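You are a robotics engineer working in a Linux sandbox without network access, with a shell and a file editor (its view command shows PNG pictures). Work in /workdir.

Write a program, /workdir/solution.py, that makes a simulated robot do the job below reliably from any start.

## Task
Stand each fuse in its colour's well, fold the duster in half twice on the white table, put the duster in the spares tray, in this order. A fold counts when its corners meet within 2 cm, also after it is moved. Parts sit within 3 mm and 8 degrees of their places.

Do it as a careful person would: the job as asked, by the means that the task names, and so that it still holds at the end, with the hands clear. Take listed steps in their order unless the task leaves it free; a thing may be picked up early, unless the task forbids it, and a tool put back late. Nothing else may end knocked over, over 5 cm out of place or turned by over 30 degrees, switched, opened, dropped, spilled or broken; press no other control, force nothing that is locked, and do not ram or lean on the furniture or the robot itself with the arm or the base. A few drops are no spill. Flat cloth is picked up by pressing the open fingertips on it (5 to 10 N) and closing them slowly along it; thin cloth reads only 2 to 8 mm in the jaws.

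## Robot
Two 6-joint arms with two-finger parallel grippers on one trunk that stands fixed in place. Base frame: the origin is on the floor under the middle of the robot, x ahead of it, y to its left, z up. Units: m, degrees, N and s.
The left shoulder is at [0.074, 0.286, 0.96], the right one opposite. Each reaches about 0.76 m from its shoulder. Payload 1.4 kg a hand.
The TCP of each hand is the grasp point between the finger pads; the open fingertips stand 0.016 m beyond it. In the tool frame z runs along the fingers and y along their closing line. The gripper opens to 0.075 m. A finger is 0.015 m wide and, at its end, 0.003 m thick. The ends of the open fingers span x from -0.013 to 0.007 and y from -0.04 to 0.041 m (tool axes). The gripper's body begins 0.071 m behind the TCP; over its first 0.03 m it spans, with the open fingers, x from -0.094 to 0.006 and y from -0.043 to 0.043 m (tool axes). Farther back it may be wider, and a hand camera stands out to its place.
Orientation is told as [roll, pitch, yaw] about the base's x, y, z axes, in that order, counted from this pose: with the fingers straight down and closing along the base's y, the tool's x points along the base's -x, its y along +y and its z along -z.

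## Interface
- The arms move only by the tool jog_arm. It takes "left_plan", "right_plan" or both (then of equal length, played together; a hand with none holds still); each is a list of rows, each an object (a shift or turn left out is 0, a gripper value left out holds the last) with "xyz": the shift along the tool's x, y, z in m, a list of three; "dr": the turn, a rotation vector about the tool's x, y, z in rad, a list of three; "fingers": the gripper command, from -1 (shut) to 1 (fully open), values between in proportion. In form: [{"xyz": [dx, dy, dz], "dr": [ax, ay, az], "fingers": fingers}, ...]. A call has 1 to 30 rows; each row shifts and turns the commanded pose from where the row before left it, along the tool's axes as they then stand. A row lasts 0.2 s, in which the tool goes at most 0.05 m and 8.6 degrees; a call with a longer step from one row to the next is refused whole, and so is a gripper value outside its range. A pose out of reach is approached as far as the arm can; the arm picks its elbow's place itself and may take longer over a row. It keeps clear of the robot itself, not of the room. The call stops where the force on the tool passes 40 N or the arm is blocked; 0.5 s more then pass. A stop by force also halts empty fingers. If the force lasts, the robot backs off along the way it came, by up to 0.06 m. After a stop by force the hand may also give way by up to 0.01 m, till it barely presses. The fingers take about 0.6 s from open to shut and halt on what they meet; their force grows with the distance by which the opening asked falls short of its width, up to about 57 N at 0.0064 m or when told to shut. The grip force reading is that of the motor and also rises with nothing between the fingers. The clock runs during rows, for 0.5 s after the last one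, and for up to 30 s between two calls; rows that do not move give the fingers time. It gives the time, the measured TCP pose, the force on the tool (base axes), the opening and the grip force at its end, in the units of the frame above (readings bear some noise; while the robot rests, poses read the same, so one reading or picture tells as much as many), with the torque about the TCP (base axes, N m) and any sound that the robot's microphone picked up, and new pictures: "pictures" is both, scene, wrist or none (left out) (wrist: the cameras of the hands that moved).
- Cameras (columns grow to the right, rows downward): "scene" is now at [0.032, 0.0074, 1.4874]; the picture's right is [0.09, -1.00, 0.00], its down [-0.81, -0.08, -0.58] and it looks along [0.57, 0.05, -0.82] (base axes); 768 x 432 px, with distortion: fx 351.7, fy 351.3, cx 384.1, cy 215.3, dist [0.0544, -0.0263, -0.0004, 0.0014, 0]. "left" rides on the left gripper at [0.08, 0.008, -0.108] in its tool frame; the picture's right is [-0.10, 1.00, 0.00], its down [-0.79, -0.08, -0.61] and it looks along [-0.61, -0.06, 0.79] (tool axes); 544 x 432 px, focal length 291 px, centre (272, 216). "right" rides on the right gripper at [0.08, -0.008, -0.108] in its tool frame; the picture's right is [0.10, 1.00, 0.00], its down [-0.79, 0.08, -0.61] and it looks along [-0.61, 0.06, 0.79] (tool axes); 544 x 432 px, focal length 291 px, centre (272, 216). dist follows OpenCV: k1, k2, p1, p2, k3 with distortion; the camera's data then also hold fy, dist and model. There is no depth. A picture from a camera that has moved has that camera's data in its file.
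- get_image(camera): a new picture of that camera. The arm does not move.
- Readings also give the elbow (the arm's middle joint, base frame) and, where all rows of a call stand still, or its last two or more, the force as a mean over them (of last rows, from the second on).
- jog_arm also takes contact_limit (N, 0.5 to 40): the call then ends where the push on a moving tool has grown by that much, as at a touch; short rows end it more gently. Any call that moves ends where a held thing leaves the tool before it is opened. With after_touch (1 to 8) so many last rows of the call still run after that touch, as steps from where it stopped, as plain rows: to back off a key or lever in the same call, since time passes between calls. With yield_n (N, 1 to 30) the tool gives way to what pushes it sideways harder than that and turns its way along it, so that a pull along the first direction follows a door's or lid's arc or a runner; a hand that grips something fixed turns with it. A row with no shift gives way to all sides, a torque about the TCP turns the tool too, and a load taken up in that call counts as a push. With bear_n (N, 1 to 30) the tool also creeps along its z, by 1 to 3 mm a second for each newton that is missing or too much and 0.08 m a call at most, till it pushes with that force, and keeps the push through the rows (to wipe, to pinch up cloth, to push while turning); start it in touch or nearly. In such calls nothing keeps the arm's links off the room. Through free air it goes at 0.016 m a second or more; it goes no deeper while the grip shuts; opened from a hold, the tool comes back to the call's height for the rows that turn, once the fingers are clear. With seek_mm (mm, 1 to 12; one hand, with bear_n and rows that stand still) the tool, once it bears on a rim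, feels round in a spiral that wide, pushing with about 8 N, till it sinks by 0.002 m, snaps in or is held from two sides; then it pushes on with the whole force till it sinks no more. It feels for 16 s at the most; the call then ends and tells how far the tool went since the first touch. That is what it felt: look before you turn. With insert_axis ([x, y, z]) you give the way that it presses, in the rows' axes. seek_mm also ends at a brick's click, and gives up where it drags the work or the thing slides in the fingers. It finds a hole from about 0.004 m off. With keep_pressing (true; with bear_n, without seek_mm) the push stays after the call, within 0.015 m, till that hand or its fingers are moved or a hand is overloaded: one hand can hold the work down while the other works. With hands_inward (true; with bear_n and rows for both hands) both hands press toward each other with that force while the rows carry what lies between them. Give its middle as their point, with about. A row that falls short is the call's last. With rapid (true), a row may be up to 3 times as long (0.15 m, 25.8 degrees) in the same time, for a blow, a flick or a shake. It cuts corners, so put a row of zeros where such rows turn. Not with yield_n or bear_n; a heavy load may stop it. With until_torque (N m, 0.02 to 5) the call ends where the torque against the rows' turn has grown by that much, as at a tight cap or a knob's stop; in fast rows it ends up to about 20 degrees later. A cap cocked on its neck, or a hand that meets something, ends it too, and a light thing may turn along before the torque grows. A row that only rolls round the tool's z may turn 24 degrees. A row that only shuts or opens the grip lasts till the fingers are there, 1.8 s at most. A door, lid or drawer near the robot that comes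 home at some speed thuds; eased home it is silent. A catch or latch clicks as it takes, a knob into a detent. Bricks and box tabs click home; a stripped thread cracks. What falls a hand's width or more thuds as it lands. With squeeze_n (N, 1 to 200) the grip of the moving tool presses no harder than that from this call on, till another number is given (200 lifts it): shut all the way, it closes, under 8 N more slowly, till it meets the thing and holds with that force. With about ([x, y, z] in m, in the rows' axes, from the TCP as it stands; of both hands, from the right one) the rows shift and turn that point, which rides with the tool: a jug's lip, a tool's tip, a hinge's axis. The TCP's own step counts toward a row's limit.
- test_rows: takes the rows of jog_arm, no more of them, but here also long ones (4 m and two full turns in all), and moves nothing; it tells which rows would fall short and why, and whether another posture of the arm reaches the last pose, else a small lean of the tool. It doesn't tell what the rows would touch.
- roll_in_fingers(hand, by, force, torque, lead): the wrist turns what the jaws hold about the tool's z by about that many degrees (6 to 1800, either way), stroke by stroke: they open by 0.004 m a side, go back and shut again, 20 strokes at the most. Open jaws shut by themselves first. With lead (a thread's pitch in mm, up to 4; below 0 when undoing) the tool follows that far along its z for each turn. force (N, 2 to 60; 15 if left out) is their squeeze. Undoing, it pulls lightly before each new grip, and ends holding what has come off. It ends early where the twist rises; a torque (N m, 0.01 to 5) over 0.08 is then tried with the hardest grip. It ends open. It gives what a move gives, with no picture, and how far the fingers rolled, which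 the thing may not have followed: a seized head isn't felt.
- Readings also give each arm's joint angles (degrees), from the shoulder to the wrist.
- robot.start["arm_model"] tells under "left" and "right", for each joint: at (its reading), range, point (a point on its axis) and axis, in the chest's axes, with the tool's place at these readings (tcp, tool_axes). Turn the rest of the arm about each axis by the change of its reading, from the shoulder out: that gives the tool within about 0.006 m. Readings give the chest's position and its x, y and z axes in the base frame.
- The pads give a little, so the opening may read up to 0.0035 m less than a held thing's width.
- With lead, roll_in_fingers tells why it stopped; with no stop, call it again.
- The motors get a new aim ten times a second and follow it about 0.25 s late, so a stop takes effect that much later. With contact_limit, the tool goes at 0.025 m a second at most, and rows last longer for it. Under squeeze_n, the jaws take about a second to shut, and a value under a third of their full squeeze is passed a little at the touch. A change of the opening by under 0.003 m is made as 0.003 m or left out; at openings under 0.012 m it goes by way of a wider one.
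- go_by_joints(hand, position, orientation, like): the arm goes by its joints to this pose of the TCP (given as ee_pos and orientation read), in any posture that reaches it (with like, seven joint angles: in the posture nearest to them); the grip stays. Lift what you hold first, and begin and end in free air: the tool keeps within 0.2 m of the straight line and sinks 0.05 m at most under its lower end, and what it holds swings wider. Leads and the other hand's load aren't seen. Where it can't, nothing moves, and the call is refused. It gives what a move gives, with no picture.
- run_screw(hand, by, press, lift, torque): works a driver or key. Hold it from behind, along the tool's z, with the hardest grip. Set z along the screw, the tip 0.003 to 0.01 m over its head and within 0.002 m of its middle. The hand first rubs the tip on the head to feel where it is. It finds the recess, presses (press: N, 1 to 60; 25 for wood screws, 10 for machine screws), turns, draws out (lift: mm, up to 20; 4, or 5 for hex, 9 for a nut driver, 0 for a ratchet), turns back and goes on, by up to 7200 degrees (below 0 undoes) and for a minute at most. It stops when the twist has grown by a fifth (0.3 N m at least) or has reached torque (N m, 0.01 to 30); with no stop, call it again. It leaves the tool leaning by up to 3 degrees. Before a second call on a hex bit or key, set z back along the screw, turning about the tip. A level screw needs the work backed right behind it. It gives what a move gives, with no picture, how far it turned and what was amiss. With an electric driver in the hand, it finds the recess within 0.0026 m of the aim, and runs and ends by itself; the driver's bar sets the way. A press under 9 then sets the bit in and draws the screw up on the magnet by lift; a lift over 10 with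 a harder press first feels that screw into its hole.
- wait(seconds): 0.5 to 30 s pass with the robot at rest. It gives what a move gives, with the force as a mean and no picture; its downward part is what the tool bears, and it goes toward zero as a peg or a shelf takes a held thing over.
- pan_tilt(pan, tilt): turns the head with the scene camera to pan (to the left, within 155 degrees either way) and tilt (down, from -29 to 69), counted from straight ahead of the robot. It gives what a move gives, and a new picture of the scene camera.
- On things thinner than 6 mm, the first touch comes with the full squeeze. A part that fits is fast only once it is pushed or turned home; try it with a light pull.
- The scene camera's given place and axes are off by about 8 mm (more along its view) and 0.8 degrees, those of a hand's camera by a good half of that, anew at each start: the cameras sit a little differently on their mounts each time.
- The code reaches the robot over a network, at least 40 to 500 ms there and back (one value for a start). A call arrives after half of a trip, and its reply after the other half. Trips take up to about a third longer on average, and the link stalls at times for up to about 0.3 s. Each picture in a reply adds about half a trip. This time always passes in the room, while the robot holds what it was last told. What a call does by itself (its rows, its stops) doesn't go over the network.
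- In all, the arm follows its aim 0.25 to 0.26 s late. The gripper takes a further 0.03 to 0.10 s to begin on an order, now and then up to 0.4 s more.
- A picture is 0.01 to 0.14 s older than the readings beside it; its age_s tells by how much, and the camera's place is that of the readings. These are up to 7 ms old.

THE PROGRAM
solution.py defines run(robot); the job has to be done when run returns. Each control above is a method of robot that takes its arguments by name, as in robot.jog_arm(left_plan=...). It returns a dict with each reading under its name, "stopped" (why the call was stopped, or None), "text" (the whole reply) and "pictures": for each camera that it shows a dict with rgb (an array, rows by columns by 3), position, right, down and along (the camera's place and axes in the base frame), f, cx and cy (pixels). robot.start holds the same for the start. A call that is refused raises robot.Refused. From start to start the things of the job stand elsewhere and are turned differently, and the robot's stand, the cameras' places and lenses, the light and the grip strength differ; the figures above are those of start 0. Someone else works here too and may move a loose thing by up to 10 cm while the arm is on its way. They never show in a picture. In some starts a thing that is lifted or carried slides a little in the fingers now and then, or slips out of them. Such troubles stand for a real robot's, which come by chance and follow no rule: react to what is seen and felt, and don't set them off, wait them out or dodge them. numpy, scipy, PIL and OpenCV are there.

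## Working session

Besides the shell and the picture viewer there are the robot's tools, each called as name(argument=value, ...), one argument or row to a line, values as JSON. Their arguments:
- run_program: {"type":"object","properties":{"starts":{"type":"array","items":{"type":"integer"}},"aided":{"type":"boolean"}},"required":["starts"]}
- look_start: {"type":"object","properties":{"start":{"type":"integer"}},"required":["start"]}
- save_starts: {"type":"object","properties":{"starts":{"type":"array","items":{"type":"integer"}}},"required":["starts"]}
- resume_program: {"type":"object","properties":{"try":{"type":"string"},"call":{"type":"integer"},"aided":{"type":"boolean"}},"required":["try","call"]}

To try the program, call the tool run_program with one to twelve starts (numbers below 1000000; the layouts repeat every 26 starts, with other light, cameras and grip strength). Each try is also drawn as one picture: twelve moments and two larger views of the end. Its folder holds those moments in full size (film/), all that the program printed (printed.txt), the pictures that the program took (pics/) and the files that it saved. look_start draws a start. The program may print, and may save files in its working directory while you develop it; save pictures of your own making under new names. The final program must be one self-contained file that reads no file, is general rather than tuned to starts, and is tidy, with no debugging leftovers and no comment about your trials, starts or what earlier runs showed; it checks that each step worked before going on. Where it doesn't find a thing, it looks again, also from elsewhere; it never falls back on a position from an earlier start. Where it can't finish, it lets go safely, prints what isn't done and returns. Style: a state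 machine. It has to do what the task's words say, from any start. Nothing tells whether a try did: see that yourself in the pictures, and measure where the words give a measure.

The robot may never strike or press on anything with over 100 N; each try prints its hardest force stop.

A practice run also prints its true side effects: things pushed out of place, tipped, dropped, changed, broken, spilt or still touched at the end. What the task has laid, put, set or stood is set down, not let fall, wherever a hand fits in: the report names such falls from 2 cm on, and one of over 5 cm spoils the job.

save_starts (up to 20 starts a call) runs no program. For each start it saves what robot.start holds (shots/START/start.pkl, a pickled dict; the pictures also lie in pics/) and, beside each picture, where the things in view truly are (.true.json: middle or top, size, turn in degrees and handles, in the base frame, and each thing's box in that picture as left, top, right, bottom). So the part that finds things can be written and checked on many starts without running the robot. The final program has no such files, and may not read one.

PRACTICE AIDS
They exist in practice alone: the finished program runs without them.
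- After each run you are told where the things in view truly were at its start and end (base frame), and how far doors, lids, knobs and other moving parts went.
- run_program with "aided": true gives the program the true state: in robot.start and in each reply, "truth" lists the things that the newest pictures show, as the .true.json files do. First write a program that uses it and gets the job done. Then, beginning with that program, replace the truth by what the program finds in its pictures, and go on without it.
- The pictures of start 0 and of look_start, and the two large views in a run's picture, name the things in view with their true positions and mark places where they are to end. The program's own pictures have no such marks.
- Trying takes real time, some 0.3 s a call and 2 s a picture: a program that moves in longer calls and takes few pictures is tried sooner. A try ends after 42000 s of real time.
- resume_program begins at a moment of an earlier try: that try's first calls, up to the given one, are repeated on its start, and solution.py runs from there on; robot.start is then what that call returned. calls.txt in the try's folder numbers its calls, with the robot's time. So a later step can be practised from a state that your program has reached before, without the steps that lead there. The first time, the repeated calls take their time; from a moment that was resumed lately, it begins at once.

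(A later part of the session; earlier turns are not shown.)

```bash
cd /workdir && ls runs | tail -14 && ls runs/082_start1231 && cat runs/082_start1231/printed.txt | head -30 && cat src/b_vision.py
```

```text
081_start1170
081_start1191
082_start1197
082_start1200
082_start1202
082_start1207
082_start1210
082_start1225
082_start1227
082_start1230
082_start1231
082_start1233
082_start1234
082_start1240
calls.txt
film
film.png
log.pkl
p003s.png
p005s.png
p006s.png
p008s.png
p009s.png
p011s.png
p012s.png
p014s.png
p015s.png
p017s.png
p018s.png
pics
printed.txt
solution.py
states.txt
trace.txt
Stopped: could not find the tray
Not done: stand the fuses in their wells; fold the duster twice; put the duster in the tray
# --------------------------------------------------------------------------- colours and edges

def colour_masks(rgb):
    """For each colour of the rings and fuses, and the duster's orange: where a picture has it."""
    hsv = cv2.cvtColor(np.float32(rgb).reshape(1, -1, 3), cv2.COLOR_RGB2HSV).reshape(np.shape(rgb))
    hue, saturation, value = hsv[..., 0], hsv[..., 1], hsv[..., 2]
    vivid = (saturation > 0.3) & (value > 45)
    return {'white': (saturation < 0.25) & (value > 105),
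            'red': vivid & ((hue < 11) | (hue > 320)),
            'orange': vivid & (hue >= 11) & (hue < 37),
            'yellow': vivid & (hue >= 37) & (hue < 75),
            'green': vivid & (hue >= 90) & (hue < 180),
            'blue': vivid & (saturation > 0.42) & (hue >= 200) & (hue < 260)}


def colour_name(samples):
    """The name of the colour that most of some pixels have, if it is a ring's or fuse's."""
    masks = colour_masks(samples)
    return next((colour for colour in COLOURS if masks[colour].mean() > 0.5), None)


def edge_field(image, soft=0.025):
    """Edges as complex numbers: the length (up to 1) tells how plain, half the angle the normal."""
    logs = cv2.GaussianBlur(np.log(image.astype(np.float32) + 20), (0, 0), 0.7)
    slope = (cv2.Scharr(logs, -1, 1, 0) + 1j * cv2.Scharr(logs, -1, 0, 1)) / 32
    field = (slope ** 2).mean(2)
    return np.dstack([field.real, field.imag]) / (np.abs(field) + soft ** 2)[..., None]


def edge_support(view, points, tangents):
    """For each point of a model's outline, how well the picture has an edge along it (-1 to 1)."""
    if view.edges is None:
        view.edges = edge_field(view.rgb)
    run = view.project(points + 1e-3 * tangents) - view.project(points)
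    angle = 2 * np.arctan2(run[..., 1], run[..., 0])
    seen = view.sample(points, view.edges)
    return -(seen[..., 0] * np.cos(angle) + seen[..., 1] * np.sin(angle)) * view.shows(points)


def fit_outline(view, outline, spread, reaches=(6, 3, 2)):
    """Draw a model's outline (points, tangents and weights) onto the nearest edges in a picture.

    Gives the model's parameters, which start from zero and are held to it by their spread."""
    x, image = np.zeros(len(spread)), view.rgb.astype(np.float32)
    for reach in reaches:
        points, tangents, weights = outline(x)
        pixels = view.project(points)
        normals = (view.project(points + 1e-3 * tangents) - pixels)[:, ::-1] * [1, -1]
        normals /= np.linalg.norm(normals, axis=1, keepdims=True) + 1e-9
        steps = np.arange(-reach - 1, reach + 1.01, 0.25)
        grid = (pixels[:, None] + steps[:, None] * normals[:, None]).astype(np.float32)
        profiles = cv2.remap(image, grid, None, cv2.INTER_CUBIC, borderMode=cv2.BORDER_REPLICATE)
        slopes = np.linalg.norm(profiles[:, 8:] - profiles[:, :-8], axis=2)
        best = (slopes * (1 - 0.5 * (steps[4:-4] / reach) ** 2)).argmax(1)
        targets = pixels + steps[4:-4][best, None] * normals
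        trust = weights * view.shows(points, 3) * np.minimum(slopes.max(1) / 50, 1)

        def misfit(x):
            offsets = ((view.project(outline(x)[0]) - targets) * normals).sum(1)
            return np.concatenate([trust * offsets, x / spread])
        x = robust_fit(misfit, x, spread, scale=reach / 4, rounds=4)
    return x


def robust_fit(misfit, x, spread, scale, rounds):
    """Least squares that heeds large misfits less; the last len(x) misfits are plain priors."""
    for _ in range(rounds):
        now = misfit(x)
        slopes = np.array([misfit(x + step) - now for step in np.diag(spread) * 1e-3]).T * 1e3
        weights = (1 + (now / scale) ** 2) ** -0.5
        weights[-len(x):] = 1
        x = x - spread * np.linalg.lstsq(slopes * weights[:, None], now * weights, rcond=None)[0]
    return x


def circle(radius, count=36):
    """Points round a level circle about the origin, and their tangents."""
    angles = np.linspace(0, 2 * np.pi, count, False)
    spokes = np.stack([np.cos(angles), np.sin(angles), 0 * angles], 1)
    return radius * spokes, np.cross(UP, spokes)


# -------------------------------------------------------------------------------------- the tray

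def find_rings(view, tray=None):
    """The empty wells' rings that are wholly in view: {colour: pixels of the outer edge}.

    A rough place of the tray tells how large they have to look."""
    zoom = 3
    value = cv2.resize(view.rgb.max(2), None, fx=zoom, fy=zoom, interpolation=cv2.INTER_CUBIC)
    found = {}
    for level in (125, 150, 105, 175, 85):
        outlines, tree = cv2.findContours((value > level).astype(np.uint8), cv2.RETR_CCOMP,
                                          cv2.CHAIN_APPROX_NONE)
        for hole, (_, _, _, parent) in zip(outlines, tree[0] if outlines else ()):
            if parent < 0 or len(hole) < 25:
                continue
            rim = outlines[parent]
            if not 0.12 < cv2.contourArea(hole) / cv2.contourArea(rim) < 0.48:
                continue
            (middle, size, _), hole_middle = cv2.fitEllipse(rim), cv2.fitEllipse(hole)[0]
            roundness = np.pi * size[0] * size[1] / 4 / cv2.contourArea(rim)
            if (abs(roundness - 1) > 0.008 + 0.8 / size[0]
                    or np.hypot(*np.subtract(middle, hole_middle)) > 0.12 * size[0]):
                continue
            rim = (rim[np.linspace(0, len(rim), 20, False).astype(int), 0] - 1) / zoom
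            width = tray and np.ptp(view.on_level(rim, tray.origin[2]), axis=0)[:2]
            if tray and np.abs(width / (2 * RING_RADIUS) - 1).max() > 0.4:
                continue
            band = np.round(rim + 0.22 * (rim.mean(0) - rim)).astype(int)
            colour = colour_name(view.rgb[band[:, 1], band[:, 0]])
            if colour and value[int(middle[1]), int(middle[0])] < 75:
                found.setdefault(colour, rim)
    return found


def tray_from_rings(view, rings):
    """A first placing of the tray from a view of three or more of its rings, or None."""
    rays = {c: view.on_level(rim.mean(0), view.position[2] - 1) - view.position
            for c, rim in rings.items()}
    order = sorted(rays, key=lambda c: -rays[c][1])
    if len(order) < 3:
        return None
    row = np.array([rays[c] for c in order])
    steps = np.linalg.norm(np.diff(row, axis=0), axis=1)
    places = np.cumsum([0, *np.round(steps / steps.min())])
    step, first = np.polyfit(places, row, 1)
    if places[-1] > 4 or np.abs(first + places[:, None] * step - row).max() > 0.15 * steps.min():
        return None
    middle = (first + step * places[-1] / 2) * WELL_PITCH / np.linalg.norm(step)
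    return Tray(view.position + middle, heading(step) + 90, order)


def ring_misfit(view, rings, tray):
    """How far, in pixels, the edges seen lie from the rings of this tray."""
    misfit = [np.zeros(0)]
    for colour, rim in rings.items():
        well = tray.well(colour)
        points = view.on_level(rim, well[2]) - well
        spokes = points - points.mean(0)
        radii = (points * spokes).sum(1) / np.linalg.norm(spokes, axis=1)
        misfit.append((radii - RING_RADIUS) * view.focal[0] / np.linalg.norm(well - view.position))
    return np.concatenate(misfit)


def locate_tray(view, tray):
    """The tray as it lies now, near its last place, from what is seen of its rings; or None."""
    plan = Plan(tray.origin, 0.26, 0.002)
    masks, seen = colour_masks(view.sample(plan.points)), view.shows(plan.points)
    radii = np.hypot(*np.mgrid[-14:15, -14:15]) * plan.cell
    band = (radii > WELL_RADIUS) & (radii < RING_RADIUS)
    beyond = (radii > RING_RADIUS + 0.001) & (radii < RING_RADIUS + 0.005)
    kernel = np.float32(band / band.sum() - 1.3 * beyond / beyond.sum())
    rings = {c: np.maximum(cv2.filter2D(np.float32(masks[c] & seen), -1, kernel), 0)
             for c in tray.order}
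    best, found = 0.8, None
    for change in sorted(range(-30, 31, 2), key=abs):
        turned, score = Tray(tray.origin, tray.yaw + change, tray.order), 0
        for colour, ring in rings.items():
            dx, dy = (turned.well(colour) - tray.origin)[:2] / plan.cell
            score = score + cv2.warpAffine(ring, np.array([[1, 0, -dx], [0, 1, -dy]]), ring.shape)
        if score.max() > best + 0.01:
            best, row_column = score.max(), np.unravel_index(score.argmax(), score.shape)
            found = Tray(plan.point(row_column[::-1]), turned.yaw, tray.order)
    if found is None:
        return None
    spokes, tangents = circle(RING_RADIUS)
    tangents = np.tile(tangents, (len(tray.order), 1))
    plain = np.concatenate([colour_masks(view.sample(found.well(c) + 0.8 * spokes))[c]
                            & ~colour_masks(view.sample(found.well(c) + 1.2 * spokes))[c]
                            for c in tray.order])

    def placed(x):
        return Tray(found.origin + [x[0], x[1], 0], found.yaw + x[2], tray.order)

    def outline(x):
        return np.concatenate([placed(x).well(c) + spokes for c in tray.order]), tangents, plain
    return placed(fit_outline(view, outline, np.array([0.005, 0.005, 2.0]), (4, 2)))


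def fingertip_pixels(rgb, expected):
    """The pixels of the two dark fingertips against a light ground, or None."""
    value, zoom, tips = rgb.max(2).astype(np.float32), 4, []
    for left, top in np.round(expected).astype(int) - 30:
        patch = cv2.resize(value[top:top + 75, left:left + 60], None, fx=zoom, fy=zoom,
                           interpolation=cv2.INTER_CUBIC)
        dark, light = np.percentile(patch, [3, 70])
        labels = ndimage.label(patch < (dark + light) / 2)[0]
        if light < 1.5 * dark or not labels[-1].any():
            return None
        rows, columns = np.nonzero(labels == np.bincount(labels[-1][labels[-1] > 0]).argmax())
        end = columns[rows < rows.min() + 2 * zoom]
        if rows.min() == 0 or np.ptp(end) > 12 * zoom:
            return None
        tips.append([left + (end.mean() - 1.5) / zoom, top + (rows.min() - 2) / zoom])
    return np.array(tips)


# ------------------------------------------------------------------------------------- the fuses

class Fuse:
    """A fuse's colour and pose; its axis points to the upper end."""

    def __init__(self, colour, middle, axis=UP, hidden_below=0.0):
        self.colour, self.middle, self.axis = colour, np.asarray(middle, float), unit(axis)
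        self.hidden_below, self.lies = hidden_below, abs(self.axis[2]) < 0.1
        self.top = self.middle + FUSE_LENGTH / 2 * self.axis
        self.foot = self.middle - FUSE_LENGTH / 2 * self.axis

    def spokes(self, view, angles):
        """Unit vectors across the axis, counted from the side that faces the camera."""
        sight = view.position - self.middle
        facing = unit(sight - self.axis * (sight @ self.axis))
        return np.outer(np.cos(angles), facing) + np.outer(np.sin(angles), np.cross(self.axis, facing))

    def outline(self, view):
        """Points, tangents and weights of the edges that the camera should see."""
        sight = view.position - self.middle
        across = np.linalg.norm(np.cross(sight, self.axis))
        limb = np.arccos(min(FUSE_RADIUS / max(across, 1e-6), 1))
        end, rim = FUSE_LENGTH / 2, FUSE_LENGTH / 2 - FUSE_CAP
        front, whole = np.linspace(-limb, limb, 13)[1:-1], np.linspace(0, 2 * np.pi, 20, False)
        face = min(abs(unit(sight) @ self.axis) * 2, 1)
        flank = min(across / np.linalg.norm(sight) * 2.5, 1)
        near = np.sign(sight @ self.axis)
        parts = []
        for along, radius, angles, weight in (
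                (near * (end - FUSE_BEVEL), FUSE_RADIUS - FUSE_BEVEL, whole, face),
                (near * end, FUSE_DOT, whole[::2], face), (near * rim, FUSE_RADIUS, front, flank),
                (-near * rim, FUSE_BODY, front, flank),
                (-near * (end - FUSE_BEVEL), FUSE_RADIUS - FUSE_BEVEL, front, 0.5 * flank)):
            spokes = self.spokes(view, angles)
            parts.append((self.middle + along * self.axis + radius * spokes,
                          np.cross(self.axis, spokes), np.full(len(angles), weight)))
        line = self.middle + np.outer(np.linspace(-0.9 * end, 0.9 * end, 12), self.axis)
        for spoke in self.spokes(view, [-limb, limb]):
            parts.append((line + FUSE_BODY * spoke, np.tile(self.axis, (12, 1)), np.full(12, flank)))
        points, tangents, weights = (np.concatenate(part) for part in zip(*parts))
        return points, tangents, weights * (points[:, 2] > self.hidden_below)

    def edge_fit(self, view):
        """How well the picture bears this fuse's edges out (0 to 1)."""
        points, tangents, weights = self.outline(view)
        return edge_support(view, points, tangents) @ weights / weights.sum()

    def support(self, view):
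        """How well the picture bears this fuse out (0 to 1), in its edges and its colour."""
        along = np.linspace(-0.7, 0.7, 5)[:, None, None] * (FUSE_LENGTH / 2 - FUSE_CAP) * self.axis
        body = self.middle + along + FUSE_RADIUS * self.spokes(view, [-0.5, 0, 0.5])
        share = colour_masks(view.sample(body[body[..., 2] > self.hidden_below]))[self.colour].mean()
        sight = unit(view.position - self.middle)
        if abs(sight @ self.axis) > 0.7:
            dot = self.top + circle(0.5 * FUSE_DOT, 6)[0]
            share = max(share, colour_masks(view.sample(dot))[self.colour].mean() - 0.2)
        return self.edge_fit(view) * min(1, share / 0.6)

    def fitted(self, view, shifts, turns=(), reaches=(6, 3, 2)):
        """This fuse, fitted to a picture; it may shift and turn by about the vectors given."""
        def placed(x):
            return Fuse(self.colour, self.middle + x[:len(shifts)] @ np.array(shifts),
                        turn(x[len(shifts):] @ np.reshape(turns, (-1, 3))) @ self.axis,
                        self.hidden_below)
        return placed(fit_outline(view, lambda x: placed(x).outline(view),
                                  np.ones(len(shifts) + len(turns)), reaches))


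def peaks(score, least):
    """The rows and columns of a score's peaks, the highest first."""
    cells = np.argwhere((score == ndimage.maximum_filter(score, 15)) & (score > least))
    return sorted(cells, key=lambda cell: -score[tuple(cell)])


def standing_fuses(view, middle, half):
    """The upright fuses whose tops lie round about middle, the plainest first: (support, fuse)."""
    plan = Plan(middle, half, 0.001)
    field = edge_field(view.sample(plan.points)) * view.shows(plan.points)[..., None]
    reach = np.arange(-14, 15)
    offsets = reach[None] + 1j * reach[:, None]
    score = 0
    for radius, weight in ((FUSE_RADIUS, 0.65), (FUSE_DOT, 0.35)):
        band = np.exp(-0.5 * (np.abs(offsets) - radius / plan.cell) ** 2 / 0.7 ** 2)
        kernel = weight * band / band.sum() * np.exp(2j * np.angle(offsets))
        score = score + sum(cv2.filter2D(field[..., k], -1, part.astype(np.float32))
                            for k, part in enumerate((kernel.real, kernel.imag)))
    found = []
    for row, column in peaks(score, 0.28)[:25]:
        top = plan.point([column, row])
        colour = colour_name(view.sample(top + circle(0.5 * FUSE_DOT, 8)[0]))
        cap = np.median(view.sample(top + circle(0.72 * FUSE_RADIUS, 12)[0]), 0)
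        if colour and np.ptp(cap) < 0.3 * cap.max() and cap.max() > 70:
            fuse = Fuse(colour, top - FUSE_LENGTH / 2 * UP)
            fuse = fuse.fitted(view, 0.002 * np.eye(3)[:2], reaches=(2,))
            found.append((min(fuse.support(view), 1.3 * score[row, column]), fuse))
    return sorted(found, key=lambda f: -f[0])


def lying_fuses(view, middle, half):
    """The fuses whose axes lie level round about middle, the plainest first: (support, fuse)."""
    plan = Plan(middle, half, 0.0015)
    field = edge_field(view.sample(plan.points)) * view.shows(plan.points)[..., None]
    patch, bearings, scores = Plan(np.zeros(3), 0.033, plan.cell), range(0, 180, 6), []
    for bearing in bearings:
        ahead, aside = Frame(np.zeros(3), bearing).local(patch.points)
        flanks = [np.exp(-0.5 * ((aside - side * 1.07 * FUSE_RADIUS) / plan.cell) ** 2)
                  * (np.abs(ahead) < FUSE_LENGTH / 2) for side in (-1, 1)]
        along = np.float32(-field @ toward(2 * bearing)[:2])
        scores.append(np.minimum(*[cv2.filter2D(along, -1, band / band.sum()) for band in flanks]))
    found, best = [], np.argmax(scores, 0)
    for row, column in peaks(np.max(scores, 0), 0.2)[:20]:
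        centre, axis = plan.point([column, row]), toward(bearings[best[row, column]])
        colour = colour_name(view.sample(centre + circle(0.4 * FUSE_RADIUS, 8)[0]))
        if colour:
            fuse = max((Fuse(colour, centre + 0.002 * slide * axis, axis) for slide in range(-6, 7)),
                       key=lambda fuse: fuse.support(view))
            fuse = fuse.fitted(view, 0.002 * np.eye(3)[:2], [0.05 * UP], (3, 2))
            patch = fuse.middle + 0.009 * UP + circle(0.004, 8)[0]
            body, *caps = [view.sample(patch + along * fuse.axis).mean(0)
                           for along in (0, -0.022, 0.022)]
            if all(np.ptp(cap) < 0.3 * cap.max() and (colour != 'white' or cap.sum() < 0.92 * body.sum())
                   for cap in caps):
                found.append((0.8 * fuse.support(view), fuse))
    return sorted(found, key=lambda f: -f[0])


def held_fuse(view, expected, axes):
    """The fuse in the fingers of a tool with these axes; it may have slid or swung in them."""
    def guesses(slides, swings):
        return sorted((Fuse(expected.colour, expected.middle + slide * expected.axis + aside * axes[:, 0],
                            turn(swing * axes[:, 1]) @ expected.axis)
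                       for slide in slides for swing in swings for aside in np.arange(-8, 9) * 0.001),
                      key=lambda fuse: -fuse.edge_fit(view))

    def fitted(fuse, slide, swing):
        return fuse.fitted(view, (axes * [0.002, 0.001, slide]).T, (axes * [0.005, swing, 0]).T[:2], (3, 2))

    firm = fitted(guesses([0], [0])[0], 0.0003, 0.006)
    if firm.edge_fit(view) > 0.6:
        return firm
    slid = [fitted(fuse, 0.001, 0.02)
            for fuse in guesses(np.arange(-0.027, 0.007, 0.003), np.arange(-0.24, 0.25, 0.08))[:4]]
    return max([firm] + slid, key=lambda fuse: fuse.edge_fit(view) + 0.1 * (fuse is firm))
```

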